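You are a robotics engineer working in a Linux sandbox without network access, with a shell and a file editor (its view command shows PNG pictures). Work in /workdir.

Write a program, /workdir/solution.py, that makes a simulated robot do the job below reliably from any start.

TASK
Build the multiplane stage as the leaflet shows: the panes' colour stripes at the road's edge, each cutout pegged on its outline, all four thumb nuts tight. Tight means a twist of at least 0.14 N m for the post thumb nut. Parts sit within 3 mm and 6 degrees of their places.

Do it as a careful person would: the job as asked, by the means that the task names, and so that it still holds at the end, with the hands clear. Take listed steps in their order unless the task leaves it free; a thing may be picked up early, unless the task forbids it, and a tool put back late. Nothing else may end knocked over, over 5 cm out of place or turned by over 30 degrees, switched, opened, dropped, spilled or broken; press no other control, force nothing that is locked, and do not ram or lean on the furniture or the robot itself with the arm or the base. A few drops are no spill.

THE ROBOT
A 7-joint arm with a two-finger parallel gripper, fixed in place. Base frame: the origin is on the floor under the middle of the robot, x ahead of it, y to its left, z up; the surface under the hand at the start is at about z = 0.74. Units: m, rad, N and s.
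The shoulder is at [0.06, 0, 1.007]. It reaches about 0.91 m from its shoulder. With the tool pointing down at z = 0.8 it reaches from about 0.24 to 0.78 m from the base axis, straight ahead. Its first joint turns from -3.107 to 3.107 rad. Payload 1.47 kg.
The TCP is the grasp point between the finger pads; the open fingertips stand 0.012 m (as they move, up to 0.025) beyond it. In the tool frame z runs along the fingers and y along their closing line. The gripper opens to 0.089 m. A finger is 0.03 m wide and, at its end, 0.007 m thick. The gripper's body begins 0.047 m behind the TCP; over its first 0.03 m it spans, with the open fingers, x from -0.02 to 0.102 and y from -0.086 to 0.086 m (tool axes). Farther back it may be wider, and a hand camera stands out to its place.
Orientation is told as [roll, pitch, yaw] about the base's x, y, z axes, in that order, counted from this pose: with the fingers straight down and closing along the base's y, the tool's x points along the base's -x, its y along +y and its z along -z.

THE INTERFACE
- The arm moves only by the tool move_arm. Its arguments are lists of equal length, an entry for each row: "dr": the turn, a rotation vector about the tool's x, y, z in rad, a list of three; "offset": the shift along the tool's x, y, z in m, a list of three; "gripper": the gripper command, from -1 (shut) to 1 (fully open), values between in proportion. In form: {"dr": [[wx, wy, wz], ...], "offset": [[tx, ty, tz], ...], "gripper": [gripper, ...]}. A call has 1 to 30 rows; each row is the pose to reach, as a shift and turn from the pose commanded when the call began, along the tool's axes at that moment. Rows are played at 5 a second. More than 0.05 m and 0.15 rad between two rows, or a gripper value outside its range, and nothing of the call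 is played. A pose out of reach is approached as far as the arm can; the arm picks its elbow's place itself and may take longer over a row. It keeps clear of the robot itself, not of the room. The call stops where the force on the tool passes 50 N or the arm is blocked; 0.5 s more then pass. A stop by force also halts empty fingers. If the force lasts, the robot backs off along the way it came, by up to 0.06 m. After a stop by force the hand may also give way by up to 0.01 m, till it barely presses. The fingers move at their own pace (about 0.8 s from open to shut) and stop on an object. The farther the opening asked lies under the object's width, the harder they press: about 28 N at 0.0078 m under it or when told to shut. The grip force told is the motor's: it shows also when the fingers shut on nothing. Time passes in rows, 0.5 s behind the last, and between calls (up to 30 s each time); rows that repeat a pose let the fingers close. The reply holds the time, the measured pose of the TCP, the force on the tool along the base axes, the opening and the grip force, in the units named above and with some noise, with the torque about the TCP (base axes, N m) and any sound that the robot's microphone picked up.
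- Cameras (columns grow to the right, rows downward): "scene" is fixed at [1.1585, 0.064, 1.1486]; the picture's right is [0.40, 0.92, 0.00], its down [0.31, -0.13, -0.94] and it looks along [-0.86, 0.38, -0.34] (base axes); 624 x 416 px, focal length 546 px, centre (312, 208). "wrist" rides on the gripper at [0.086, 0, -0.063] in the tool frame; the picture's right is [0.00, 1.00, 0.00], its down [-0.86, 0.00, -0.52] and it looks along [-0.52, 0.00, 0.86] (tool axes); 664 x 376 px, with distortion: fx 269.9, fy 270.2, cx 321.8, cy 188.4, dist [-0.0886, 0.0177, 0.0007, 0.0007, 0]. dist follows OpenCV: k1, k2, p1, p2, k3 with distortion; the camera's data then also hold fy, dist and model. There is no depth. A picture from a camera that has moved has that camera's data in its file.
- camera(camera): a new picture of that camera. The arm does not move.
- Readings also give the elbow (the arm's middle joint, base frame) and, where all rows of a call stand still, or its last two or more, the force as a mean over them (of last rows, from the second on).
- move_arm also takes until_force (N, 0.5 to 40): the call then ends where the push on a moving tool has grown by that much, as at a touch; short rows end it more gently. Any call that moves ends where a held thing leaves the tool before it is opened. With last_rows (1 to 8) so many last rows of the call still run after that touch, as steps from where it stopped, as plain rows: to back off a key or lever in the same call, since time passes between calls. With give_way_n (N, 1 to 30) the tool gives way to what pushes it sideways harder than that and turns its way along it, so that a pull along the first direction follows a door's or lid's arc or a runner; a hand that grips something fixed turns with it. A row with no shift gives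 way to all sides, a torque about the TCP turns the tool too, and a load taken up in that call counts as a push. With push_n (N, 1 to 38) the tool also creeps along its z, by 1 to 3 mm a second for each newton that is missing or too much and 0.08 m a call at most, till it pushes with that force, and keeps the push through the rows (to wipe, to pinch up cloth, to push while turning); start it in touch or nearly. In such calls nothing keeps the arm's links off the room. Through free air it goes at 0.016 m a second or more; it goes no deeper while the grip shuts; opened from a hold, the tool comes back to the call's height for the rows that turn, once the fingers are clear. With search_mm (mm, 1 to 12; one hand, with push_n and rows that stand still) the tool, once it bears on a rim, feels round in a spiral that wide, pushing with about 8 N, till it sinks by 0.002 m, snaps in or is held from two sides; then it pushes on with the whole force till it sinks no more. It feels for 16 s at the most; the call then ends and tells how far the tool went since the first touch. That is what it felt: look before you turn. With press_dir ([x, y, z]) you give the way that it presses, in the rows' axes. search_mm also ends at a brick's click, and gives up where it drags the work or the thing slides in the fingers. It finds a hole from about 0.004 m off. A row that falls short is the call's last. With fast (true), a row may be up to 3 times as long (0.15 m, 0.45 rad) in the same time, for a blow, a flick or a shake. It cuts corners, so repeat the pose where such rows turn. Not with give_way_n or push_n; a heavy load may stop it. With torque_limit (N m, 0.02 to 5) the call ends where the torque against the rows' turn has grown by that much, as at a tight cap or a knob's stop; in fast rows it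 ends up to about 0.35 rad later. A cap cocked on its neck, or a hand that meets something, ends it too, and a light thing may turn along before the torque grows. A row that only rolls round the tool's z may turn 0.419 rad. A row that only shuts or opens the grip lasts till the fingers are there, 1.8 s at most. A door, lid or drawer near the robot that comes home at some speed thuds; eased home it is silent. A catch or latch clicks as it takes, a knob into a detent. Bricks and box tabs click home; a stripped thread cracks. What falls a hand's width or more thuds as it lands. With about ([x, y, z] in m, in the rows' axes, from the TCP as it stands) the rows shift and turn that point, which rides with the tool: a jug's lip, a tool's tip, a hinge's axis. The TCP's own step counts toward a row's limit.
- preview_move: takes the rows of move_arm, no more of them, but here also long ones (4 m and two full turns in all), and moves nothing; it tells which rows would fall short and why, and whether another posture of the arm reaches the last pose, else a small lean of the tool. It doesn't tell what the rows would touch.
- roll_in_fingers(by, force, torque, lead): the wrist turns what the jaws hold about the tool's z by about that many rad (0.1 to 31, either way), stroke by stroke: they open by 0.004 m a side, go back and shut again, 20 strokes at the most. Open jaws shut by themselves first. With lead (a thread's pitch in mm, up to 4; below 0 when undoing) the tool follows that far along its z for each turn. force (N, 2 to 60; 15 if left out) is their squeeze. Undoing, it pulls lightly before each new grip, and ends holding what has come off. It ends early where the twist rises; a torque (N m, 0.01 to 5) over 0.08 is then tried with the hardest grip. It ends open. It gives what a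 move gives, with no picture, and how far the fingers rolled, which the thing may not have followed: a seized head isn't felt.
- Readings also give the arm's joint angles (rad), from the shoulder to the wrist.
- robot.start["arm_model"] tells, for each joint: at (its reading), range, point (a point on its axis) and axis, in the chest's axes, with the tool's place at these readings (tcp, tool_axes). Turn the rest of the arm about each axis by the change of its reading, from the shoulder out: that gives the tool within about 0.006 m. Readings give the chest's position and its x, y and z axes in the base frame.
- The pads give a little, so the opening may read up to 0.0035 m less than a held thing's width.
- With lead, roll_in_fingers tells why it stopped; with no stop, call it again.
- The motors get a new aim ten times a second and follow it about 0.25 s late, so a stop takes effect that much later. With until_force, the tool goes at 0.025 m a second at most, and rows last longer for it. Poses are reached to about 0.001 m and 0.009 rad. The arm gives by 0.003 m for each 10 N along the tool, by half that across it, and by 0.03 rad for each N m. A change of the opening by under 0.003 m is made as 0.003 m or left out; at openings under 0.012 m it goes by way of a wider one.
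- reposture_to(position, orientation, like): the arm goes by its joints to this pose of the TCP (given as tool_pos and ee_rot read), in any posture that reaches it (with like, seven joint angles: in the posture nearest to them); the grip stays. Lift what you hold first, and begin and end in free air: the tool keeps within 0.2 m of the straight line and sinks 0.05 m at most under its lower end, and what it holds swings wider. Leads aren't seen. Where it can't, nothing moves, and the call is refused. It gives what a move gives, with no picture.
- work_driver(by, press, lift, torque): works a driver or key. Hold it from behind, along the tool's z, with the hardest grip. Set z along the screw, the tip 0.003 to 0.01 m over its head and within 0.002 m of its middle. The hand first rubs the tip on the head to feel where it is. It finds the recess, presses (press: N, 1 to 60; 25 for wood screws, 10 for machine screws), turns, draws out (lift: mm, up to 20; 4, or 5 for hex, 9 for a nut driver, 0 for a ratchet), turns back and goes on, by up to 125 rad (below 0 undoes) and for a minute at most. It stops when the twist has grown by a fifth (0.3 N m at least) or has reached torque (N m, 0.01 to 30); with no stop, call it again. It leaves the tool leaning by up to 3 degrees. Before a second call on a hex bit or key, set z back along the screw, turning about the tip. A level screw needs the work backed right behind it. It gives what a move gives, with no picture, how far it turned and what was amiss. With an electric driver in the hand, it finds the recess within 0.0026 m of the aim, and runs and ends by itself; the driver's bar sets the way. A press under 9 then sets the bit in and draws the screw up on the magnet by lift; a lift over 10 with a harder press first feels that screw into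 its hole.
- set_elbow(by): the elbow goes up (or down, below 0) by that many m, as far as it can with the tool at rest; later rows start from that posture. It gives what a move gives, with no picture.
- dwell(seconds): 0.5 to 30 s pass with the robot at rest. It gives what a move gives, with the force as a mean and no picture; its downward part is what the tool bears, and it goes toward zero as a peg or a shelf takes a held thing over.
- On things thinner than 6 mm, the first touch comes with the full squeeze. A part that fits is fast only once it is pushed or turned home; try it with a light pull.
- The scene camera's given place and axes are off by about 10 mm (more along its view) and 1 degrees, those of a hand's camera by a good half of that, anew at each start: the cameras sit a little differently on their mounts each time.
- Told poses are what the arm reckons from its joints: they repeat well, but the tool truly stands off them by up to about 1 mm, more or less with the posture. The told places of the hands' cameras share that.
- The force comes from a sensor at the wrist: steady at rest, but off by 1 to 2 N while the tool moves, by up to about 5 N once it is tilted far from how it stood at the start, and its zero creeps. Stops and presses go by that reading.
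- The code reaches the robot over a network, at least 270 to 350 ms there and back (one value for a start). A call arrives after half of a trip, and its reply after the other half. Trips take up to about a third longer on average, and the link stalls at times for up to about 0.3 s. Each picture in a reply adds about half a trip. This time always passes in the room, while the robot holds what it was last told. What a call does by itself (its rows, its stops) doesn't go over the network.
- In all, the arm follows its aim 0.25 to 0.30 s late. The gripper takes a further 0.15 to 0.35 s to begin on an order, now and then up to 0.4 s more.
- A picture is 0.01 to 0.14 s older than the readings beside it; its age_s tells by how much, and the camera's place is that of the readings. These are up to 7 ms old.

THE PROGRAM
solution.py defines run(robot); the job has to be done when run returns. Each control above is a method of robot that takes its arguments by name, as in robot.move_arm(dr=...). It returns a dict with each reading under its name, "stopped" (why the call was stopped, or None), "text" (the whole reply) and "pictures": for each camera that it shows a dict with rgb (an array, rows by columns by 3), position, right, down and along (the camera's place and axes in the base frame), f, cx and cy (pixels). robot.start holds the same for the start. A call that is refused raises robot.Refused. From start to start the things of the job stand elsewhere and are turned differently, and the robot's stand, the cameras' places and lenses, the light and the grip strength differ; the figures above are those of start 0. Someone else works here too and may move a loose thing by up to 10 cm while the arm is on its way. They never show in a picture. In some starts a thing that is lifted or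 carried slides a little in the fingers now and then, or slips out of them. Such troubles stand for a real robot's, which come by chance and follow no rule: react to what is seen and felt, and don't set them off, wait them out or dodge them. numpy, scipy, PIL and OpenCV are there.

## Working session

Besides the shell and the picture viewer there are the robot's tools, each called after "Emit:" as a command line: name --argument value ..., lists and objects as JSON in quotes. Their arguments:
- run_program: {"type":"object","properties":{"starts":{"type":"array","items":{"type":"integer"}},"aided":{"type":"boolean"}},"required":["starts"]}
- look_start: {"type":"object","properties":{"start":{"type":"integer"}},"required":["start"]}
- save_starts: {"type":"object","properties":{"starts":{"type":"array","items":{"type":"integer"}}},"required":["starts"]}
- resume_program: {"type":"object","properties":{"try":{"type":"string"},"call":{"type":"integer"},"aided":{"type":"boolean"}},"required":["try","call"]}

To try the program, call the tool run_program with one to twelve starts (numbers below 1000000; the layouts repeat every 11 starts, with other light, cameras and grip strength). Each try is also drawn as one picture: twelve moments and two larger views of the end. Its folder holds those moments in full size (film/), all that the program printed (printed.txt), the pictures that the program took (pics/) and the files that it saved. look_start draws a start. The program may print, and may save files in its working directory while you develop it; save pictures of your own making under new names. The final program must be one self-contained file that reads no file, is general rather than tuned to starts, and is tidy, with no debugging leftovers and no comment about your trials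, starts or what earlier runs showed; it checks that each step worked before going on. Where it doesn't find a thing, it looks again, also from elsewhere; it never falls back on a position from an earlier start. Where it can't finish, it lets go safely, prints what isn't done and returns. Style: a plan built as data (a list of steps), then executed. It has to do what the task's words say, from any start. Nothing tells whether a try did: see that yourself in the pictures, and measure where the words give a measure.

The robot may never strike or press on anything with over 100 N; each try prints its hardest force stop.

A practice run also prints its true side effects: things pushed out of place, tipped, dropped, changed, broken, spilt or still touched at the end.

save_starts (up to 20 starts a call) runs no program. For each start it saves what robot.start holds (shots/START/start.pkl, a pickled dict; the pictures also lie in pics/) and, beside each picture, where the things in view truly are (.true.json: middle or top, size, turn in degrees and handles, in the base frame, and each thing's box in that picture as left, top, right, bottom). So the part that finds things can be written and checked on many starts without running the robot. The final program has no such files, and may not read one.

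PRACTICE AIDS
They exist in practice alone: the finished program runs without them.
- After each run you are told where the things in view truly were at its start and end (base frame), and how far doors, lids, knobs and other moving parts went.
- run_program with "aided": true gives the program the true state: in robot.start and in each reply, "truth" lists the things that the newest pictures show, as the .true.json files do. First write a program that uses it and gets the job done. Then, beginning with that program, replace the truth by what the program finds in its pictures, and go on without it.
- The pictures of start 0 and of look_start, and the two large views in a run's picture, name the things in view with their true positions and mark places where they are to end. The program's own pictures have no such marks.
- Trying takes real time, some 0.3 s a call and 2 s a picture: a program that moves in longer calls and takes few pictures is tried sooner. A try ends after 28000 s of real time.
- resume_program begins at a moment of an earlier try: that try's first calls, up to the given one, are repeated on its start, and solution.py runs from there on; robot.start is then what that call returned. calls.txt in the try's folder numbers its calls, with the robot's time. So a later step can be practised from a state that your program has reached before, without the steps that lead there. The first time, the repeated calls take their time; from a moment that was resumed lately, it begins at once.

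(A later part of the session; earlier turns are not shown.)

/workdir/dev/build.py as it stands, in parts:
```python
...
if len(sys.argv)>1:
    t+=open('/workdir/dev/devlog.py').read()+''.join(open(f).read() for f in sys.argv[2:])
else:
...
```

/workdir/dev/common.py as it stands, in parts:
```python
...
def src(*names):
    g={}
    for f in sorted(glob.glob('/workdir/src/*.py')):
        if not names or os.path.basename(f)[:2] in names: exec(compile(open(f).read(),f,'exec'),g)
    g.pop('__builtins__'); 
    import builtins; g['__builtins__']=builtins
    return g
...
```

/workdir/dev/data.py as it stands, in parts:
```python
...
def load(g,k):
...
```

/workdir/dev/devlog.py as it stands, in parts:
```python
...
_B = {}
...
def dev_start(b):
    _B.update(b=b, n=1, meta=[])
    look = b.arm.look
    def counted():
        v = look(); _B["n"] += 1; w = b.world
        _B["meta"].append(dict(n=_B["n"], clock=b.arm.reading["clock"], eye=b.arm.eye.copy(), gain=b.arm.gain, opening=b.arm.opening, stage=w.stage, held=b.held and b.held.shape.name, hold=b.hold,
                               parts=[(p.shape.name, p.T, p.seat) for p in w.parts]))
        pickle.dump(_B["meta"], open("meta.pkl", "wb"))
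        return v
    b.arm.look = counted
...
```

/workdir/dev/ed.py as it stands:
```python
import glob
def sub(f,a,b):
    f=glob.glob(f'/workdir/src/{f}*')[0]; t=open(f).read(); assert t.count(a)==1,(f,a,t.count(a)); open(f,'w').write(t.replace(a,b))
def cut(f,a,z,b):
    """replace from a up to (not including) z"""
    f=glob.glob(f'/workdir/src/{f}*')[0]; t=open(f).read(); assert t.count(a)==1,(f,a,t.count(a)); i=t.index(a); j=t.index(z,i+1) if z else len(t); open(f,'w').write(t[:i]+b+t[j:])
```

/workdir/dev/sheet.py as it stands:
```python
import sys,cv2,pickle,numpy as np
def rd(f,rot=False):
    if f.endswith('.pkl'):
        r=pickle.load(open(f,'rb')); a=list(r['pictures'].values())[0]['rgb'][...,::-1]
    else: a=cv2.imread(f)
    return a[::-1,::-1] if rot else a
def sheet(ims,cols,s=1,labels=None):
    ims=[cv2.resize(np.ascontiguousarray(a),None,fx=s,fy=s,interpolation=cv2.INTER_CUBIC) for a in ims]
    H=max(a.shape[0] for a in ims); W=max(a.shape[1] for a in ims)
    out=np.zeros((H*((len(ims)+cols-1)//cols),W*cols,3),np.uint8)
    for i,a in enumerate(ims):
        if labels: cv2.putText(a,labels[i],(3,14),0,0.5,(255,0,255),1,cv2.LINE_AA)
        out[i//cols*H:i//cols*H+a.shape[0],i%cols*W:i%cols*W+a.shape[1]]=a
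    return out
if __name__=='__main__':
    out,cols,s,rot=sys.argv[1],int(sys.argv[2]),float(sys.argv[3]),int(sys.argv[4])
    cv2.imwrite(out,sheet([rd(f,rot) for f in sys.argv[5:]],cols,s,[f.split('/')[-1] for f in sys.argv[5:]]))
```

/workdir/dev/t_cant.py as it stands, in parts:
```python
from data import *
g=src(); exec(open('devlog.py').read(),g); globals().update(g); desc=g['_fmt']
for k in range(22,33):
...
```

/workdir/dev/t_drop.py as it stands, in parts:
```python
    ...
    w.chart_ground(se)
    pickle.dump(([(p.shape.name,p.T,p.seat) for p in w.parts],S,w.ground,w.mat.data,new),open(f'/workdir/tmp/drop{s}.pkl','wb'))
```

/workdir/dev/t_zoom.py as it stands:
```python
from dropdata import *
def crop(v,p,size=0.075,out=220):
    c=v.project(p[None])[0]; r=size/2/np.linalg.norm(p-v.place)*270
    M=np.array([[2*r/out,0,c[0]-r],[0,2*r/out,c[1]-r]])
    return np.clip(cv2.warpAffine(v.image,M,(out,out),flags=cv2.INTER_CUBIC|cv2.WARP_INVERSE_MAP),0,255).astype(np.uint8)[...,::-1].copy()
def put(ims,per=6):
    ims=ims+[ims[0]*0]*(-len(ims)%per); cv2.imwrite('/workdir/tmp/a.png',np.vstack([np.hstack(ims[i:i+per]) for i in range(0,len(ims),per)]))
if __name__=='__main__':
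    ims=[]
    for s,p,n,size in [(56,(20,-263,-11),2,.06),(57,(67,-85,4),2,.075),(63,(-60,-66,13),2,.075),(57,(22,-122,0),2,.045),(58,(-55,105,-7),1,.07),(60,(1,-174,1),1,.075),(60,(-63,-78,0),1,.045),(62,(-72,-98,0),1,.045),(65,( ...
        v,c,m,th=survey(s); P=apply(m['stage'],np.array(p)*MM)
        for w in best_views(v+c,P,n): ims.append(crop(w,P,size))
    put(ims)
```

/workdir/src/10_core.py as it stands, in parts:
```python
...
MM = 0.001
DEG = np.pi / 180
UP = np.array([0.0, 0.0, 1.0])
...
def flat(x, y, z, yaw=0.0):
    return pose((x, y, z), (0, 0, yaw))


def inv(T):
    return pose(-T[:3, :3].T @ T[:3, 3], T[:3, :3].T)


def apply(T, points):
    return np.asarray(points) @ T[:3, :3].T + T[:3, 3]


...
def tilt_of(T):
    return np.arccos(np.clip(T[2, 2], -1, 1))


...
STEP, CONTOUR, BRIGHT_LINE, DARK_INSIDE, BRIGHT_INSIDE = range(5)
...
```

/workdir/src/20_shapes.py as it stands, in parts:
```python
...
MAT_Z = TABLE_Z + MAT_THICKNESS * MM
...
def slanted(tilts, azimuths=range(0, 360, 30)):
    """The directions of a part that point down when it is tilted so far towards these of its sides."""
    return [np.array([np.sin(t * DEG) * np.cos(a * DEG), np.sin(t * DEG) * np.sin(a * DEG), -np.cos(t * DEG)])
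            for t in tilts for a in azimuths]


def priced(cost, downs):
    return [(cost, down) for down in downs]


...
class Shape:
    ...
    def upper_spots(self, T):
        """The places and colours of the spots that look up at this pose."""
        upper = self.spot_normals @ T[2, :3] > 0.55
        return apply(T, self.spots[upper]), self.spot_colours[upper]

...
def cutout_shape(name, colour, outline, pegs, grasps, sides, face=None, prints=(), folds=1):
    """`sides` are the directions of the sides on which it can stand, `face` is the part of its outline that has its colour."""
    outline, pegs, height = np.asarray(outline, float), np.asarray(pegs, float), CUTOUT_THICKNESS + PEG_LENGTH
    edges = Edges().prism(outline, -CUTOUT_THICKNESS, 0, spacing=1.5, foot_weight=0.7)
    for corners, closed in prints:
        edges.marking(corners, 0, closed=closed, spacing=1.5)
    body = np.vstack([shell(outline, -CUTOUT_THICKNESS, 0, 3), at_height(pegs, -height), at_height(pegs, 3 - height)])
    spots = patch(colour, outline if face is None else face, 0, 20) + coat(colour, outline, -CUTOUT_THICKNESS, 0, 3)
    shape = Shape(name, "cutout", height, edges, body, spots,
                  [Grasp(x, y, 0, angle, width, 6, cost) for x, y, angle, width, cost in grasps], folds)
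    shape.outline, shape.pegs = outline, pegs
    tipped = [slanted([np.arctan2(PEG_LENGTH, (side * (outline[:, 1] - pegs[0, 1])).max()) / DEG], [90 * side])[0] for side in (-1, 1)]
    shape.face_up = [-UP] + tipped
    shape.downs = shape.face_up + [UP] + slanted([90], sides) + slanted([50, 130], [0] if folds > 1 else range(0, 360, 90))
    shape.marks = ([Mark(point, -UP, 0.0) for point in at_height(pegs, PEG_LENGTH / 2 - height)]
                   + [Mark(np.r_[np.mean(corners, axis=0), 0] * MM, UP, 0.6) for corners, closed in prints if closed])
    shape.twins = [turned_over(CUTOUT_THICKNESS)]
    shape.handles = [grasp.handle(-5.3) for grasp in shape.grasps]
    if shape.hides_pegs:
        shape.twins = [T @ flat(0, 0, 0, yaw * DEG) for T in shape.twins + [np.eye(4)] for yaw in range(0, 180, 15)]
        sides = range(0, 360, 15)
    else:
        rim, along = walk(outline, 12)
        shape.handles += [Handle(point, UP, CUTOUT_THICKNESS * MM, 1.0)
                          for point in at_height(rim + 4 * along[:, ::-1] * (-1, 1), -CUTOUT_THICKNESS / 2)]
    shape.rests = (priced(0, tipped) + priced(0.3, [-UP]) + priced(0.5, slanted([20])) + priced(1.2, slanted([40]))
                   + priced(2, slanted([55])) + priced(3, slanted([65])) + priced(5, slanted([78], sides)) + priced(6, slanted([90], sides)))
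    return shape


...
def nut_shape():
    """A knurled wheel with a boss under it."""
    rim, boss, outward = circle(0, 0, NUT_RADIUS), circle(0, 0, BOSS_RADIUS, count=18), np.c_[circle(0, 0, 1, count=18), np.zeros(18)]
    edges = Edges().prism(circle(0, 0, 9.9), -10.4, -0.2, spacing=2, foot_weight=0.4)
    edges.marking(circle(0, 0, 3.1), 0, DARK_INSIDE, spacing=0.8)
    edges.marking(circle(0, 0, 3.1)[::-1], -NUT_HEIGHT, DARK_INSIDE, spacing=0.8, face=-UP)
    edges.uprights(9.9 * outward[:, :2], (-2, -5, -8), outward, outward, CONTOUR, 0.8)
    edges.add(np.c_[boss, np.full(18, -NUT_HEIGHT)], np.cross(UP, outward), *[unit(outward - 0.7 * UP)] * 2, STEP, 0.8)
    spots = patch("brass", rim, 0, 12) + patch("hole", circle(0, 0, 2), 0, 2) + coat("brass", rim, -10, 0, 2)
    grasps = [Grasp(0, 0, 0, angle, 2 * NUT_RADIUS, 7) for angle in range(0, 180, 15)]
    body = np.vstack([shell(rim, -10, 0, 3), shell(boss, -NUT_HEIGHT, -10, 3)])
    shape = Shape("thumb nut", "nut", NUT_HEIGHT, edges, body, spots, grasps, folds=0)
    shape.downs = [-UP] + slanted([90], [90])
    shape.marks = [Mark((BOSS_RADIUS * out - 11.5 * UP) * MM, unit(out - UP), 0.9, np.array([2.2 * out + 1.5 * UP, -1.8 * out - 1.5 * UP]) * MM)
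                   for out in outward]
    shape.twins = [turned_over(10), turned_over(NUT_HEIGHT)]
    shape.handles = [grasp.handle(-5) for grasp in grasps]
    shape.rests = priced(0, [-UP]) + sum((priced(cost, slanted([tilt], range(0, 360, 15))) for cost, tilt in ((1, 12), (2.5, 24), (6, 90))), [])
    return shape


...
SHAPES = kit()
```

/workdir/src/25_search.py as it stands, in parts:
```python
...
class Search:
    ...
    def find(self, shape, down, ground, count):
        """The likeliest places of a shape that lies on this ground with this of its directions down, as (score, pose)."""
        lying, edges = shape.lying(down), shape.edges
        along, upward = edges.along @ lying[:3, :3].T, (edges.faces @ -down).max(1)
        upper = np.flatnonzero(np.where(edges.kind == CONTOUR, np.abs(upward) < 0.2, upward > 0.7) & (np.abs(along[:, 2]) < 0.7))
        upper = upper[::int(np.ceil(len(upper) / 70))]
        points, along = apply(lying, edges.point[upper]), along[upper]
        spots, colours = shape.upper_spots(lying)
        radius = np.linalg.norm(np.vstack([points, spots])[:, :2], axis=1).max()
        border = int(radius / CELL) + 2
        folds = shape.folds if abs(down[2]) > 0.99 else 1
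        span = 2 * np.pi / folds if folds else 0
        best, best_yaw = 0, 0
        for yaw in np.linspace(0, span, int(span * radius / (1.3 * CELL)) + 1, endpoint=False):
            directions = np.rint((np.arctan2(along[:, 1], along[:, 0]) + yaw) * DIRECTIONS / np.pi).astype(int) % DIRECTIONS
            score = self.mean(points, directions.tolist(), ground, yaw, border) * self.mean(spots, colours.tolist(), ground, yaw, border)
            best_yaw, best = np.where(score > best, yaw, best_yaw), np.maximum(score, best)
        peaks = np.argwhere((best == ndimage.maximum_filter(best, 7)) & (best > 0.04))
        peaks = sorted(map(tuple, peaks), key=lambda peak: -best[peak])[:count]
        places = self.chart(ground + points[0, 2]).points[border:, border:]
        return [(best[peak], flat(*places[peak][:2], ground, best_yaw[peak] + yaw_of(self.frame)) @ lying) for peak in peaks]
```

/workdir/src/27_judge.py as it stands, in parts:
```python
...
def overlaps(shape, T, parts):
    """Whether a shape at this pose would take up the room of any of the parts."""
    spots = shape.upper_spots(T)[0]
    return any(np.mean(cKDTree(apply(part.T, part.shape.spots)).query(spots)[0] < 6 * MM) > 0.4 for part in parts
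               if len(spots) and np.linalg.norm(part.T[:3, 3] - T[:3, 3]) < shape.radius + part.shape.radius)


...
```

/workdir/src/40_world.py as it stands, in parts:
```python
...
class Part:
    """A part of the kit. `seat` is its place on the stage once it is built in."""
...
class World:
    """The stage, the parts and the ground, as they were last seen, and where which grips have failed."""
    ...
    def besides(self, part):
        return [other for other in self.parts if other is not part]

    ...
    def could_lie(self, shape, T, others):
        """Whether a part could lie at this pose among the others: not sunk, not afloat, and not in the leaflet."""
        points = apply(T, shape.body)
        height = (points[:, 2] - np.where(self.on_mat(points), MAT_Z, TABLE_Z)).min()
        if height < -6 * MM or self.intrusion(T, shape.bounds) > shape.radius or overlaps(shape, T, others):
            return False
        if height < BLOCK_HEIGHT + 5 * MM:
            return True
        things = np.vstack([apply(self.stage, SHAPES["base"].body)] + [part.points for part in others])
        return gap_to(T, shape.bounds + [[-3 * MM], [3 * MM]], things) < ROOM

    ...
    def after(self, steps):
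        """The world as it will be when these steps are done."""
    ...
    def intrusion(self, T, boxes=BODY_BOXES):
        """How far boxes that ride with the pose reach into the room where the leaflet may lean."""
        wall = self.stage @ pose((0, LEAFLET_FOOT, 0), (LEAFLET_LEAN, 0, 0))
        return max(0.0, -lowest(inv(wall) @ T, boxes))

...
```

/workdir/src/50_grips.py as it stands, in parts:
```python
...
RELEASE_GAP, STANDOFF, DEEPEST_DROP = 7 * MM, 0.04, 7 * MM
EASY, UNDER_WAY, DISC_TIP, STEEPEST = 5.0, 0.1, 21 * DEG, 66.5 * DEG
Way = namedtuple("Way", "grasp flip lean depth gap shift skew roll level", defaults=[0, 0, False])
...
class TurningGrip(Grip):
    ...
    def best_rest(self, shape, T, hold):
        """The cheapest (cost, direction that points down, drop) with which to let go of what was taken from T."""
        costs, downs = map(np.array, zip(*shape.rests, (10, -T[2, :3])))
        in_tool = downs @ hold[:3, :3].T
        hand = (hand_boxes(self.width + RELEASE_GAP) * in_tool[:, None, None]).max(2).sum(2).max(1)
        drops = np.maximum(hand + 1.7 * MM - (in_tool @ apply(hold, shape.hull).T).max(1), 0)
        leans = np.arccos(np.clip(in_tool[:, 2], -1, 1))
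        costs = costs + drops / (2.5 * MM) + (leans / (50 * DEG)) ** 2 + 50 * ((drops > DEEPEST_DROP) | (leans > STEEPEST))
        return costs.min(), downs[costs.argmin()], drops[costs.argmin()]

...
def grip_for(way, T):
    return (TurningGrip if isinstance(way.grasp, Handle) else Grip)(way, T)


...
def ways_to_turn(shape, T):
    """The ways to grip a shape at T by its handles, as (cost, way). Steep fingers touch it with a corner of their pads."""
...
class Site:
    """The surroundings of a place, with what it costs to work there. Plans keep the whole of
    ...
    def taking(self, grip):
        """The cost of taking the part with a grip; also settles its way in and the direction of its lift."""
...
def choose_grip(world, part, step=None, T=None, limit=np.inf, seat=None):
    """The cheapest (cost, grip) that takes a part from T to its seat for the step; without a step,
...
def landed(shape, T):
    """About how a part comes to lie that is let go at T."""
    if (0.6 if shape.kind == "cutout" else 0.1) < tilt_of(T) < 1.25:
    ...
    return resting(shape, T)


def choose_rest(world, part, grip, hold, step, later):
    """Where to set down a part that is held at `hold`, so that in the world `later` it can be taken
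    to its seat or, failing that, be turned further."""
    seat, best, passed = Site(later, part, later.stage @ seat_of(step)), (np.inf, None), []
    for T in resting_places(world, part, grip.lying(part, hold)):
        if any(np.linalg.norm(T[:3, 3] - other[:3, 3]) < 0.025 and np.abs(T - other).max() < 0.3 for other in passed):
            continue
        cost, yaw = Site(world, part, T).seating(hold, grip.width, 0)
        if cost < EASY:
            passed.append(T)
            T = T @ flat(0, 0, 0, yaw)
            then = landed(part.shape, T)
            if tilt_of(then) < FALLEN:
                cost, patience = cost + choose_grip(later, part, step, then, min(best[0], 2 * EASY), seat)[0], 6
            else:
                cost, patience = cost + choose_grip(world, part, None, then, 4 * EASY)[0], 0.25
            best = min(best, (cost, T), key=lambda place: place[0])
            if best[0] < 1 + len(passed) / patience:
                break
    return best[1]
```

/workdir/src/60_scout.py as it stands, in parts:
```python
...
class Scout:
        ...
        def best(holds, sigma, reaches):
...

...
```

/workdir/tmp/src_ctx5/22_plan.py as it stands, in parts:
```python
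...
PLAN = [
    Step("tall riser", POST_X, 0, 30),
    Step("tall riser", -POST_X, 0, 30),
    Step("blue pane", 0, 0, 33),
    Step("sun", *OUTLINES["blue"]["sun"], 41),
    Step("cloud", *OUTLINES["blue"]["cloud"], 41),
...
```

```bash
cd /workdir/dev; export OMP_NUM_THREADS=1 OPENBLAS_NUM_THREADS=1; pkill -f t_drop.py; python - <<'E'
from common import *
g=src(); globals().update(g)
for n,sh in SHAPES.items():
    o=[]
    for down in sh.downs:
        lying,edges=sh.lying(down),sh.edges
        along, upward = edges.along @ lying[:3, :3].T, (edges.faces @ -down).max(1)
        o.append('%d/%d/%d'%(*[(np.where(edges.kind == CONTOUR, np.abs(upward) < 0.2, upward > th) & (np.abs(along[:, 2]) < 0.7)).sum() for th in (.7,.6)],len(sh.upper_spots(lying)[0])))
    print(n,*o)
E
```

```text
base 399/399/34
thumb nut 55/55/14 26/26/10
tall riser 131/131/18 98/98/20 32/32/3 131/131/18 131/131/18 98/98/20
medium riser 131/131/18 94/94/20 28/28/3 131/131/18 131/131/18 94/94/20
low riser 131/131/18 90/90/20 24/24/3 131/131/18 131/131/18 90/90/20
sun 67/67/20 67/67/20 67/67/20 67/67/14 34/34/10 18/64/29 18/64/23
cloud 83/83/20 83/83/20 83/83/20 83/83/14 54/54/17 58/58/17 58/58/16 14/53/26 50/98/35 14/53/27 34/96/34 14/53/20 50/98/29 14/53/21 34/96/28
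tree 94/94/20 94/94/20 94/94/20 90/90/14 58/58/17 38/38/11 58/58/17 34/34/10 38/95/34 18/70/28 36/95/34 22/72/29 38/95/28 18/66/22 36/95/28 22/68/23
house 179/179/20 179/179/20 179/179/20 96/96/14 68/68/16 38/38/18 48/48/22 48/48/22 38/38/18 38/127/30 48/129/32 38/127/30 0/105/36 38/91/24 48/82/26 38/91/24 0/58/30
ramp 88/88/20 88/95/23 88/88/20 88/88/14 72/72/17 6/6/2 62/62/15 6/53/22 62/98/35 36/68/30 14/103/37 6/53/16 62/98/29 36/68/24 14/103/31
cat 102/102/20 102/102/20 102/102/20 102/102/14 26/26/15 64/64/16 64/64/27 42/42/11 72/72/18 64/100/36 42/72/31 38/87/38 26/64/26 64/100/30 42/72/25 38/87/32 26/64/20
blue pane 208/208/21
green pane 229/229/21
purple pane 232/232/21
```

```bash
cd /workdir/dev; export OMP_NUM_THREADS=1 OPENBLAS_NUM_THREADS=1; python - <<'E'
from ed import *
sub('25',"upward > 0.7)","upward > 0.5)")
sub('20',"T[2, :3] > 0.55","T[2, :3] > 0.5")
E
python t_drop.py 56 57 58 59 60 > ../tmp/d1.txt 2>&1 & timeout 570 python t_drop.py 61 62 63 64 65 > ../tmp/d2.txt 2>&1; wait; cat ../tmp/d1.txt ../tmp/d2.txt
```

```text
56 purple 0.71 t0 -> 0.73 m0.0 t0 -261 17 6 true t0 e1 5s
56 low ri 0.57 t2 -> 0.52 m1.0 t1 217 -192 -2 true t0 e1 16s
56 low ri 0.55 t91 -> 0.45 m1.0 t1 345 -150 -1 true t0 e1 35s
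56 ramp 0.78 t14 -> 0.68 m0.0 t9 16 -133 -1 true t16 e4 5s
56 sun 0.73 t179 -> 0.79 m0.9 t178 21 -262 -12 true t180 e1 4s
56 thumb  0.60 t3 -> 0.62 m0.0 t3 -170 -81 -3 true t0 e1 2s
56 thumb  0.45 t87 -> 0.58 m0.8 t93 21 -74 -1 true t0 e192 12s
57 green  0.67 t0 -> 0.67 m0.0 t1 -263 -156 7 true t0 e1 5s
57 medium 0.58 t85 -> 0.67 m1.0 t0 256 -154 3 true t0 e2 12s
57 medium 0.68 t0 -> 0.54 m1.0 t0 -11 6 45 true t0 e1 19s
57 cat 0.83 t9 -> 0.82 m0.0 t7 33 -87 1 true t9 e3 7s
57 ramp 0.55 t156 -> 0.63 m0.8 t155 68 -85 6 true t158 e2 8s
57 thumb  0.67 t6 -> 0.70 m0.0 t0 132 -141 -3 true t0 e305 2s
57 thumb  0.53 t92 -> 0.59 m0.0 t89 20 -123 0 true t0 e195 11s
58 purple 0.65 t6 -> 0.66 m0.0 t6 -183 11 9 true t6 e1 7s
58 medium 0.61 t0 -> 0.70 m1.0 t179 149 -60 26 true t0 e1 12s
58 low ri 0.55 t89 -> 0.75 m1.0 t179 225 -150 -1 true t0 e1 10s
58 ramp 0.65 t131 -> 0.60 m-0.3 t132 22 -123 -2 true t50 e12 7s
58 cloud 0.55 t104 -> 0.55 m0.0 t104 -201 124 7 true t163 e147 4s
58 thumb  0.67 t5 -> 0.70 m0.0 t3 -109 -41 -4 true t0 e1 4s
58 thumb  0.50 t90 -> 0.52 m0.0 t61 76 -203 15 true t0 e247 13s
59 blue p 0.66 t0 -> 0.62 m0.0 t0 245 17 6 true t0 e2 5s
59 medium 0.59 t92 -> 0.80 m0.0 t89 147 -76 -2 true t90 e2 10s
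59 medium 0.49 t95 -> 0.63 m0.0 t84 80 -108 5 true t94 e2 26s
59 cloud 0.81 t161 -> 0.84 m0.0 t18 120 -112 -3 true t21 e1 5s
59 sun 0.61 t20 -> 0.88 m0.0 t20 -62 -189 -2 true t22 e1 4s
59 thumb  0.59 t5 -> 0.70 m0.0 t0 174 -75 -3 true t0 e169 2s
59 thumb  0.58 t5 -> 0.66 m0.0 t1 117 -151 -2 true t0 e88 4s
60 green  0.57 t7 -> 0.62 m0.0 t7 -352 -176 3 true t7 e1 6s
60 medium 0.75 t0 -> 0.75 m1.0 t0 270 -126 2 true t0 e2 12s
60 low ri 0.59 t7 -> 0.67 m1.0 t0 249 -149 -1 true t0 e1 8s
60 house 0.78 t169 -> 0.77 m0.9 t169 0 -175 2 true t169 e1 8s
60 ramp 0.82 t90 -> 0.86 m0.9 t89 42 -92 4 true t90 e1 6s
60 thumb  0.68 t1 -> 0.67 m0.0 t6 -134 -95 -4 true t0 e64 3s
60 thumb  0.55 t87 -> 0.65 m0.9 t87 -73 -76 -1 true t0 e123 13s
61 green  0.60 t1 -> 0.60 m0.0 t1 -228 -87 11 true t1 e1 7s
61 low ri 0.59 t109 -> 0.24 m0.0 t28 -414 -309 16 true t0 e619 18s
61 low ri 0.57 t108 -> 0.36 m0.0 t102 -240 -305 2 true t0 e458 28s
61 low ri 0.54 t0 -> 0.46 m1.0 t0 164 -92 -1 true t0 e1 36s
61 cat 0.78 t16 -> 0.76 m0.0 t16 39 -143 -2 true t17 e1 11s
61 house 0.61 t10 -> 0.60 m1.0 t12 -36 -85 -3 true t12 e1 10s
61 thumb  0.57 t9 -> 0.59 m0.8 t178 142 -20 -3 true t0 e281 3s
61 thumb  0.53 t10 -> 0.51 m0.9 t178 -212 -96 -4 true t0 e83 14s
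62 green  0.68 t7 -> 0.66 m0.0 t8 -195 -25 17 true t8 e2 8s
62 low ri 0.63 t90 -> 0.66 m0.5 t91 460 -120 -9 true t90 e1 13s
62 low ri 0.59 t89 -> 0.66 m1.0 t0 225 -148 -1 true t0 e2 18s
62 house 0.77 t157 -> 0.75 m0.8 t157 -42 -69 3 true t157 e3 9s
62 ramp 0.86 t14 -> 0.85 m0.0 t14 61 -76 -2 true t15 e2 8s
62 thumb  0.61 t88 -> 0.59 m1.0 t88 -82 -98 1 true t0 e69 3s
62 thumb  0.67 t5 -> 0.61 m0.0 t3 31 -163 -3 true t0 e95 5s
63 purple 0.74 t4 -> 0.72 m0.0 t3 -314 15 6 true t4 e1 5s
63 medium 0.65 t0 -> 0.71 m1.0 t0 326 -168 1 true t180 e1 15s
63 low ri 0.59 t91 -> 0.75 m1.0 t178 225 -149 -2 true t0 e1 11s
63 house 0.68 t0 -> 0.69 m1.0 t2 -10 -197 0 true t0 e2 7s
63 tree 0.43 t118 -> 0.47 m1.0 t117 -59 -67 13 true t118 e1 22s
63 thumb  0.70 t0 -> 0.72 m0.0 t2 -137 43 -3 true t0 e93 3s
63 thumb  0.69 t2 -> 0.65 m0.0 t1 -165 -46 -4 true t0 e1 5s
64 green  0.62 t5 -> 0.66 m0.0 t5 -191 -105 8 true t5 e1 7s
64 medium 0.56 t92 -> 0.79 m0.0 t91 172 -64 8 true t92 e1 11s
64 low ri 0.59 t91 -> 0.60 m1.0 t0 225 -147 -2 true t0 e1 9s
64 house 0.33 t8 -> 0.36 m0.9 t7 -129 -81 -4 true t10 e1 30s
64 house NOT FOUND
64 tree 0.27 t92 -> 0.25 m-0.3 t99 -291 -113 13 true t0 e195 22s
64 tree 0.26 t110 -> 0.25 m0.0 t84 -96 -91 23 true t0 e42 26s
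64 tree 0.23 t51 -> 0.33 m0.0 t2 -96 -111 -1 true t0 e15 31s
64 thumb  0.64 t1 -> 0.66 m0.0 t1 -41 -91 -4 true t0 e195 4s
64 thumb  0.64 t2 -> 0.67 m0.0 t1 -170 -70 -3 true t0 e324 6s
65 green  0.70 t3 -> 0.71 m0.0 t3 -126 -106 13 true t3 e1 5s
65 medium 0.81 t0 -> 0.83 m1.0 t0 212 -104 2 true t0 e1 11s
65 low ri 0.66 t5 -> 0.70 m1.0 t6 181 -101 5 true t5 e1 7s
65 ramp 0.82 t162 -> 0.82 m0.8 t160 60 -128 6 true t160 e1 6s
65 cloud 0.58 t93 -> 0.90 m0.8 t89 76 -165 4 true t90 e1 5s
65 thumb  0.73 t0 -> 0.70 m0.0 t1 -166 -47 -4 true t0 e228 3s
65 thumb  0.54 t9 -> 0.56 m0.9 t178 -60 -104 -3 true t0 e107 13s
```

```bash
cd /workdir/dev; export OMP_NUM_THREADS=1 OPENBLAS_NUM_THREADS=1; python - <<'E'
from ed import *
sub('40',"self.intrusion(T, shape.bounds) > shape.radius or overlaps(shape, T, others):","self.intrusion(T, shape.bounds) > leeway or overlaps(shape, T, others):")
sub('40',"""        points = apply(T, shape.body)
        height =""","""        points, leeway = apply(T, shape.body), 5 * MM if shape.kind == "cutout" else 2 * shape.radius
        height =""")
E
cat > t_turn.py <<'E'
from common import *
import time
g=src(); exec(open('devlog.py').read(),g); globals().update(g); desc=g['_fmt']
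for s in map(int,sys.argv[1:]):
    parts,S,ground,mat,new=pickle.load(open(f'/workdir/tmp/drop{s}.pkl','rb'))
    w=World(S); w.parts=[Part(SHAPES[n],T,seat) for n,T,seat in parts]; w.ground=ground; w.mat=cKDTree(mat)
    rem=PLAN[len(w.built):]
    def xy(T): return None if T is None else '(%d,%d t%d)'%(*apply(inv(w.stage),T[:3,3])[:2]*1000,tilt_of(T)/DEG)
    for i in new:
        p=w.parts[i]
        if p.shape.name not in [x.part for x in rem]: continue
        k=[x.part for x in rem].index(p.shape.name); step=rem[k]; later=w.after(rem[:k]); out=[]; t=time.time()
        if tilt_of(p.T)<.45 and choose_grip(later,p,step,limit=EASY)[1]: continue
        for it in range(6):
            c,gr=choose_grip(later,p,step,limit=12)
            if gr and (c<EASY or it): out.append('OK %.1f'%c); break
            c,gr=choose_grip(w,p)
            if not gr: out.append('NOGRIP'); break
            T=choose_rest(w,p,gr,gr.holds[0],step,later)
            out.append('%.1f %s>%s'%(c,desc(gr),xy(T)))
            if T is None: w.failures.append((p.T[:3,3],gr.way)); continue
            p.T=landed(p.shape,T)
        print(s,p.shape.name[:6],xy(parts[i][1]),' | '.join(out),'%ds'%(time.time()-t),flush=True)
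E
python t_turn.py 56 57 58 59 60 > ../tmp/d1.txt 2>&1 & timeout 570 python t_turn.py 61 62 63 64 65 > ../tmp/d2.txt 2>&1; wait; cat ../tmp/d1.txt ../tmp/d2.txt
```

```text
Still running in the background as job /tmp/bash_jobs.1000/9bffa2076f29 (pid 5955).
```

```bash
cd /workdir/dev; cat ../tmp/d1.txt ../tmp/d2.txt; ps aux | grep t_turn | head
```

```text
56 sun (21,-262 t178) 11.6 g0,0/1075 f1 l0 d3>(273,-107 t178) | 11.5 g0,0/1045 f1 l0 d3>(273,-107 t178) | 11.5 g0,0/1045 f1 l0 d3>(273,-107 t178) | 11.5 g0,0/1045 f1 l0 d3>(273,-107 t178) | 11.5 g0,0/1045 f1 l0 d3>(273,-107 t178) | 11.5 g0,0/1045 f1 l0 d3>(273,-107 t178) 106s
56 thumb  (22,-80 t93) 8.9 g0,0/1000 f1 l58 d3 sh-10>(281,-181 t24) | OK 0.0 4s
57 medium (255,-154 t0) 10.4 g0,0/0 f1 l30 d13 sk-45 ro-10>(165,-89 t0) | OK 1.7 14s
57 cat (32,-87 t7) 11.1 g0,-3/1 f0 l47 d12 gap7 axial>(-229,-39 t7) | OK 0.1 3s
57 ramp (70,-87 t155) NOGRIP 2s
57 thumb  (13,-123 t89) 7.0 g0,0/1000 f1 l0 d9 sh-6>(165,-201 t90) | 5.1 g0,0/1000 f0 l-15 d3 sh-10>(32,-167 t12) | OK 0.0 17s
58 purple (-182,10 t6) 3.2 g-97,0/0 f0 l0 d12 axial>(-12,0 t0) | OK 0.0 1s
61 house (-36,-84 t12) NOGRIP 1s
61 thumb  (141,-19 t178) 11.9 g0,0/1105 f1 l0 d3 sh6>(228,-104 t178) | 11.5 g0,0/1090 f1 l0 d3>(228,-104 t178) | 11.5 g0,0/1120 f1 l0 d3>(228,-104 t178) | 11.5 g0,0/1120 f1 l0 d3>(228,-104 t178) | 11.5 g0,0/1120 f1 l0 d3>(228,-104 t178) | 11.5 g0,0/1120 f1 l0 d3>(228,-104 t178) 61s
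61 thumb  (-211,-95 t178) NOGRIP 14s
62 low ri (451,-118 t88) 8.9 g0,-48/999 f1 l65 d9 sh-12>(255,-14 t90) | 3.5 g0,-20/1000 f1 l-37 d5 sh-10>(-107,-221 t180) | OK 3.3 25s
62 house (-41,-66 t157) NOGRIP 2s
62 ramp (62,-77 t14) 9.6 g15,0/90 f0 l30 d4 axial>(145,20 t14) | OK 1.6 5s
62 thumb  (-87,-101 t88) 9.9 g0,0/1000 f1 l58 d5 gap7 sh-12>(240,-38 t24) | OK 0.3 15s
63 medium (326,-168 t0) 6.8 g0,48/0 f1 l20 d13 gap7>(297,-128 t0) | OK 1.6 11s
63 tree (-62,-61 t117) 9.7 g-11,13/999 f1 l15 d5 gap7 sh12>(-67,-211 t40) | OK 0.7 24s
64 medium (160,-66 t88) 9.5 g0,20/999 f1 l58 d5 sh-10>(309,-98 t90) | 3.2 g0,20/1000 f1 l-37 d5 sh-6>(-230,-212 t180) | OK 1.6 10s
64 thumb  (-41,-90 t0) 0.0 g0,0/0 f0 l0 d10>(33,-164 t0) | OK 0.3 2s
65 medium (211,-103 t0) 9.3 g0,48/0 f0 l10 d13 gap7 ro-10>(231,-176 t0) | OK 1.6 16s
65 ramp (62,-128 t160) NOGRIP 1s
65 cloud (74,-172 t89) 5.5 g2,8/999 f0 l0 d5 sh-12>(-259,-179 t40) | OK 0.1 8s
65 thumb  (-60,-104 t178) NOGRIP 15s
agent     6085  0.0  0.0   4320  2620 ?        S    03:06   0:00 grep t_turn
```

```bash
cd /workdir/dev; export OMP_NUM_THREADS=1 OPENBLAS_NUM_THREADS=1; pkill -f t_turn.py; cat > t_ud.py <<'E'
from common import *
import time
g=src(); exec(open('devlog.py').read(),g); globals().update(g); desc=g['_fmt']
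parts,S,ground,mat,new=pickle.load(open(f'/workdir/tmp/drop56.pkl','rb'))
w=World(S); w.parts=[]; w.ground=ground.copy(); w.ground[:,2]=np.minimum(ground[:,2],MAT_Z); w.mat=cKDTree(mat)
print('stage',desc(S))
for n in ['sun','thumb nut','ramp','house','cat','cloud','tree']:
    sh=SHAPES[n]
    for xy in [(0,-.16),(.25,-.1),(-.25,-.1)]:
      o=[]
      for yaw in (0,1.2):
        T=flat(*apply(S,(*xy,0))[:2],MAT_Z,yaw)@sh.lying(UP); p=Part(sh,T); site=Site(w,p,T); best=(99,None)
        for c,way in sorted(ways_to_turn(sh,T),key=lambda x:x[0]):
            if c>best[0]: break
            gr=grip_for(way,T); r=gr.best_rest(sh,T,gr.holds[0])
            if r[1]@UP>.9: continue
            c+=site.taking(gr)
            if c<best[0]: best=(c,gr,r)
        o.append('%.1f %s t%d dr%.0f'%(best[0],desc(best[1]),np.arccos(-best[2][1][2])/DEG,best[2][2]*1000) if best[1] else 'none')
      print(n,xy,' | '.join(o))
E
python t_ud.py
```

```text
stage <615.4 332.6 758.7 y-45.1 t0.0>
sun (0, -0.16) 10.8 g0,0/1165 f0 l65 d3 sh-12 t90 dr0 | 10.8 g0,0/1030 f0 l65 d3 sh-12 t90 dr0
sun (0.25, -0.1) 10.8 g0,0/1000 f1 l65 d3 sh-12 t90 dr0 | 10.8 g0,0/1075 f1 l65 d3 sh-12 t90 dr0
sun (-0.25, -0.1) 10.8 g0,0/1120 f1 l65 d3 sh-12 t90 dr0 | 10.8 g0,0/1000 f0 l65 d3 sh-12 t90 dr0
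thumb nut (0, -0.16) 13.1 g0,0/1165 f0 l65 d3 sh-12 t90 dr6 | 13.1 g0,0/1030 f0 l65 d3 sh-12 t90 dr6
thumb nut (0.25, -0.1) 13.1 g0,0/1000 f1 l65 d3 sh-12 t90 dr6 | 13.1 g0,0/1075 f1 l65 d3 sh-12 t90 dr6
thumb nut (-0.25, -0.1) 13.1 g0,0/1120 f1 l65 d3 sh-12 t90 dr6 | 13.1 g0,0/1015 f0 l65 d3 sh-12 t90 dr6
ramp (0, -0.16) none | none
ramp (0.25, -0.1) none | none
ramp (-0.25, -0.1) none | none
house (0, -0.16) 13.5 g0,0/1090 f1 l58 d3 sh-12 t90 dr0 | 12.5 g0,-6/1000 f0 l65 d3 sh-12 t90 dr0
house (0.25, -0.1) 13.4 g0,0/1090 f1 l58 d3 sh-12 t90 dr0 | 11.4 g0,0/1090 f1 l58 d3 sh-12 t90 dr0
house (-0.25, -0.1) 11.3 g0,0/1090 f0 l58 d3 sh-12 t90 dr0 | 10.8 g0,-6/1000 f0 l65 d3 sh-12 t90 dr0
cat (0, -0.16) 10.9 g0,-3/1001 f1 l65 d3 sh-12 t78 dr0 | 10.9 g0,-3/1001 f1 l65 d3 sh-12 vin t78 dr0
cat (0.25, -0.1) 10.2 g0,-3/1001 f1 l65 d3 sh-12 t78 dr0 | 12.1 g-3,0/1090 f1 l65 d3 sh-12 t90 dr2
cat (-0.25, -0.1) 11.0 g-3,0/1090 f0 l58 d3 sh-12 t90 dr0 | 10.2 g0,-3/1001 f0 l65 d3 sh-12 t78 dr0
cloud (0, -0.16) none | 14.9 g0,-3/1000 f0 l65 d3 sh-12 t90 dr5
cloud (0.25, -0.1) none | 15.6 g0,-3/1000 f0 l65 d3 sh-12 t90 dr5
cloud (-0.25, -0.1) none | 13.2 g0,-3/1000 f0 l65 d3 sh-12 t90 dr5
tree (0, -0.16) 11.5 g0,7/1000 f1 l65 d3 sh-12 t90 dr0 | 10.8 g0,7/1028 f0 l65 d3 sh-12 t78 dr0
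tree (0.25, -0.1) 10.7 g0,7/1000 f1 l-28 d3 sh12 t90 dr0 | 11.2 g0,7/1000 f1 l-28 d3 sh12 t90 dr0
tree (-0.25, -0.1) 10.7 g0,7/1000 f1 l-28 d3 sh12 t90 dr0 | 10.1 g0,7/1000 f0 l65 d3 sh-12 t78 dr0
```

```bash
cd /workdir/dev; export OMP_NUM_THREADS=1 OPENBLAS_NUM_THREADS=1; python - <<'E'
from ed import *
sub('20',"""+ priced(2, slanted([55])) + priced(3, slanted([65])) + priced(5, slanted([78], sides)) + priced(6, slanted([90], sides)))""",
"""+ priced(2, slanted([55])) + priced(3, slanted([65]))
                   + sum((priced(cost, slanted([tilt], sides)) for cost, tilt in ((5, 78), (6, 90), (6.6, 98))), []))""")
sub('20',"""    shape.rests = priced(0, [-UP]) + sum((priced(cost, slanted([tilt], range(0, 360, 15))) for cost, tilt in ((1, 12), (2.5, 24), (6, 90))), [])""",
"""    shape.rests = priced(0, [-UP]) + sum((priced(cost, slanted([tilt], range(0, 360, 15)))
                                          for cost, tilt in ((1, 12), (2.5, 24), (6, 90), (6.2, 98), (6.8, 106))), [])""")
sub('50',"(10, -T[2, :3])","(UNTURNED, -T[2, :3])")
sub('50',"EASY, UNDER_WAY, DISC_TIP, STEEPEST = 5.0, 0.1,","EASY, UNTURNED, UNDER_WAY, DISC_TIP, STEEPEST = 5.0, 20.0, 0.1,")
sub('50',"None, then, 4 * EASY)[0], 0.25","None, then, UNTURNED)[0], 0.25")
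sub('50',"if best[0] < 1 + len(passed) / patience:","if best[0] < 1 + len(passed) / patience or len(passed) > 60:")
E
python t_ud.py; cat > t_ng.py <<'E'
from common import *
import time
g=src(); exec(open('devlog.py').read(),g); globals().update(g); desc=g['_fmt']
for s,name,x in [(57,'ramp',70),(61,'house',-36),(61,'thumb nut',-211),(62,'house',-41),(65,'ramp',62),(65,'thumb nut',-60),(58,'ramp',22)]:
    parts,S,ground,mat,new=pickle.load(open(f'/workdir/tmp/drop{s}.pkl','rb'))
    w=World(S); w.parts=[Part(SHAPES[n],T,seat) for n,T,seat in parts]; w.ground=ground; w.mat=cKDTree(mat)
    p=min([p for p in w.parts if p.shape.name==name],key=lambda p:abs(apply(inv(S),p.T[:3,3])[0]*1000-x))
    near=cKDTree(p.points); o=['built %d'%len(w.built)]+['%s %.0f'%(q.shape.name,near.query(q.points)[0].min()*1000) for q in w.besides(p) if near.query(q.points)[0].min()<.03]
    t=time.time()
    def f():
        c,gr=choose_grip(w,p); o.append('| %.1f %s'%(c,gr and desc(gr)))
    f(); w.parts=w.built+[p]; f(); w.ground[:,2]=np.minimum(w.ground[:,2],MAT_Z); f()
    print(s,name,desc(inv(S)@p.T),*o,'%ds'%(time.time()-t),flush=True)
E
timeout 400 python t_ng.py
```

```text
stage <615.4 332.6 758.7 y-45.1 t0.0>
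sun (0, -0.16) 10.8 g0,0/1165 f0 l65 d3 sh-12 t90 dr0 | 10.8 g0,0/1030 f0 l65 d3 sh-12 t90 dr0
sun (0.25, -0.1) 10.8 g0,0/1000 f1 l65 d3 sh-12 t90 dr0 | 10.8 g0,0/1075 f1 l65 d3 sh-12 t90 dr0
sun (-0.25, -0.1) 10.8 g0,0/1120 f1 l65 d3 sh-12 t90 dr0 | 10.8 g0,0/1000 f0 l65 d3 sh-12 t90 dr0
thumb nut (0, -0.16) 11.4 g0,0/1165 f0 l65 d3 sh-12 t106 dr0 | 11.4 g0,0/1030 f0 l65 d3 sh-12 t106 dr0
thumb nut (0.25, -0.1) 11.4 g0,0/1000 f1 l65 d3 sh-12 t106 dr0 | 11.4 g0,0/1075 f1 l65 d3 sh-12 t106 dr0
thumb nut (-0.25, -0.1) 11.4 g0,0/1120 f1 l65 d3 sh-12 t106 dr0 | 11.4 g0,0/1000 f0 l65 d3 sh-12 t106 dr0
ramp (0, -0.16) none | none
ramp (0.25, -0.1) none | none
ramp (-0.25, -0.1) 14.0 g15,0/1090 f0 l58 d3 sh-12 t98 dr7 | none
house (0, -0.16) 13.5 g0,0/1090 f1 l58 d3 sh-12 t90 dr0 | 12.5 g0,-6/1000 f0 l65 d3 sh-12 t90 dr0
house (0.25, -0.1) 13.4 g0,0/1090 f1 l58 d3 sh-12 t90 dr0 | 11.3 g0,0/1090 f1 l50 d3 sh-12 t98 dr0
house (-0.25, -0.1) 11.3 g0,0/1090 f0 l58 d3 sh-12 t90 dr0 | 10.8 g0,-6/1000 f0 l65 d3 sh-12 t90 dr0
cat (0, -0.16) 10.9 g0,-3/1001 f1 l65 d3 sh-12 t78 dr0 | 10.9 g0,-3/1001 f1 l65 d3 sh-12 vin t78 dr0
cat (0.25, -0.1) 10.2 g0,-3/1001 f1 l65 d3 sh-12 t78 dr0 | 11.7 g-3,0/1090 f1 l58 d3 sh-12 t98 dr1
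cat (-0.25, -0.1) 11.0 g-3,0/1090 f0 l58 d3 sh-12 t90 dr0 | 10.2 g0,-3/1001 f0 l65 d3 sh-12 t78 dr0
cloud (0, -0.16) none | 13.7 g0,-3/1000 f0 l65 d3 sh-12 t98 dr1
cloud (0.25, -0.1) none | 14.5 g0,-3/1000 f0 l65 d3 sh-12 t98 dr1
cloud (-0.25, -0.1) none | 12.0 g0,-3/1000 f0 l65 d3 sh-12 t98 dr1
tree (0, -0.16) 11.1 g0,7/985 f1 l-28 d3 sh12 t98 dr0 | 10.8 g0,7/1028 f0 l65 d3 sh-12 t78 dr0
tree (0.25, -0.1) 10.7 g0,7/1000 f1 l-28 d3 sh12 t90 dr0 | 11.2 g0,7/1000 f1 l-28 d3 sh12 t90 dr0
tree (-0.25, -0.1) 10.7 g0,7/1000 f1 l-28 d3 sh12 t90 dr0 | 10.1 g0,7/1000 f0 l65 d3 sh-12 t78 dr0
57 ramp <70.7 -87.1 -0.6 y-34.9 t155.2> built 3 blue pane 29 tall riser 4 cloud 1 cat 2 | inf None | inf None | inf None 5s
61 house <-37.0 -84.2 3.5 y53.8 t12.5> built 7 blue pane 28 tall riser 16 ramp 23 | inf None | inf None | inf None 3s
61 thumb nut <-212.0 -96.0 -10.1 y-112.9 t178.3> built 7 green pane 3 | inf None | 11.6 g0,0/1120 f1 l65 d3 sh-12 | 11.4 g0,0/1120 f0 l65 d3 sh-12 24s
62 house <-41.7 -66.3 -3.0 y-82.6 t157.1> built 5 blue pane 16 tall riser 1 thumb nut 17 thumb nut 15 | inf None | inf None | inf None 5s
65 ramp <62.1 -128.1 -0.7 y25.8 t160.7> built 2 cat 22 thumb nut 15 cloud 8 | inf None | 11.1 g15,0/1090 f0 l58 d5 sh-12 | 10.4 g15,0/1090 f1 l0 d5 sh-10 3s
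65 thumb nut <-60.1 -104.3 -9.7 y23.8 t178.5> built 2 tree 11 green pane 8 | inf None | 11.5 g0,0/1105 f0 l65 d3 sh-12 | 11.5 g0,0/1105 f0 l65 d3 sh-12 26s
58 ramp <25.5 -119.4 -6.7 y-70.8 t132.0> built 0 | inf None | 9.3 g18,-10/999 f0 l50 d3 sh-10 | 9.1 g18,-10/999 f0 l50 d3 sh-10 10s
```

```bash
cd /workdir; python - <<'E'
t=open('dev/devlog.py').read()
t=t.replace("""    look = b.arm.look
""","""    look, robot = b.arm.look, b.arm.robot
    class R:
        def __getattr__(s, k): return getattr(robot, k)
        def camera(s, **k):
            r = robot.camera(**k); _B.setdefault("truth", []).append(r.get("truth")); pickle.dump(_B["truth"], open("truth.pkl", "wb")); return r
    b.arm.robot = R()
""")
open('dev/devlog.py','w').write(t)
E
cat dev/build.py; python dev/build.py dev; python -c "import solution"; python -m pyflakes solution.py 2>/dev/null | head
```

```text
import glob,sys,re
t=''.join(open(f).read() for f in sorted(glob.glob('/workdir/src/*.py')))
if len(sys.argv)>1:
    t+=open('/workdir/dev/devlog.py').read()+''.join(open(f).read() for f in sys.argv[2:])
else:
    t='\n'.join(l for l in t.split('\n') if not re.match(r'\s*log\(',l) and not l.endswith('# dev'))
compile(t,'s','exec'); open('/workdir/solution.py','w').write(t); print(t.count('\n'),'lines')
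2143 lines
```

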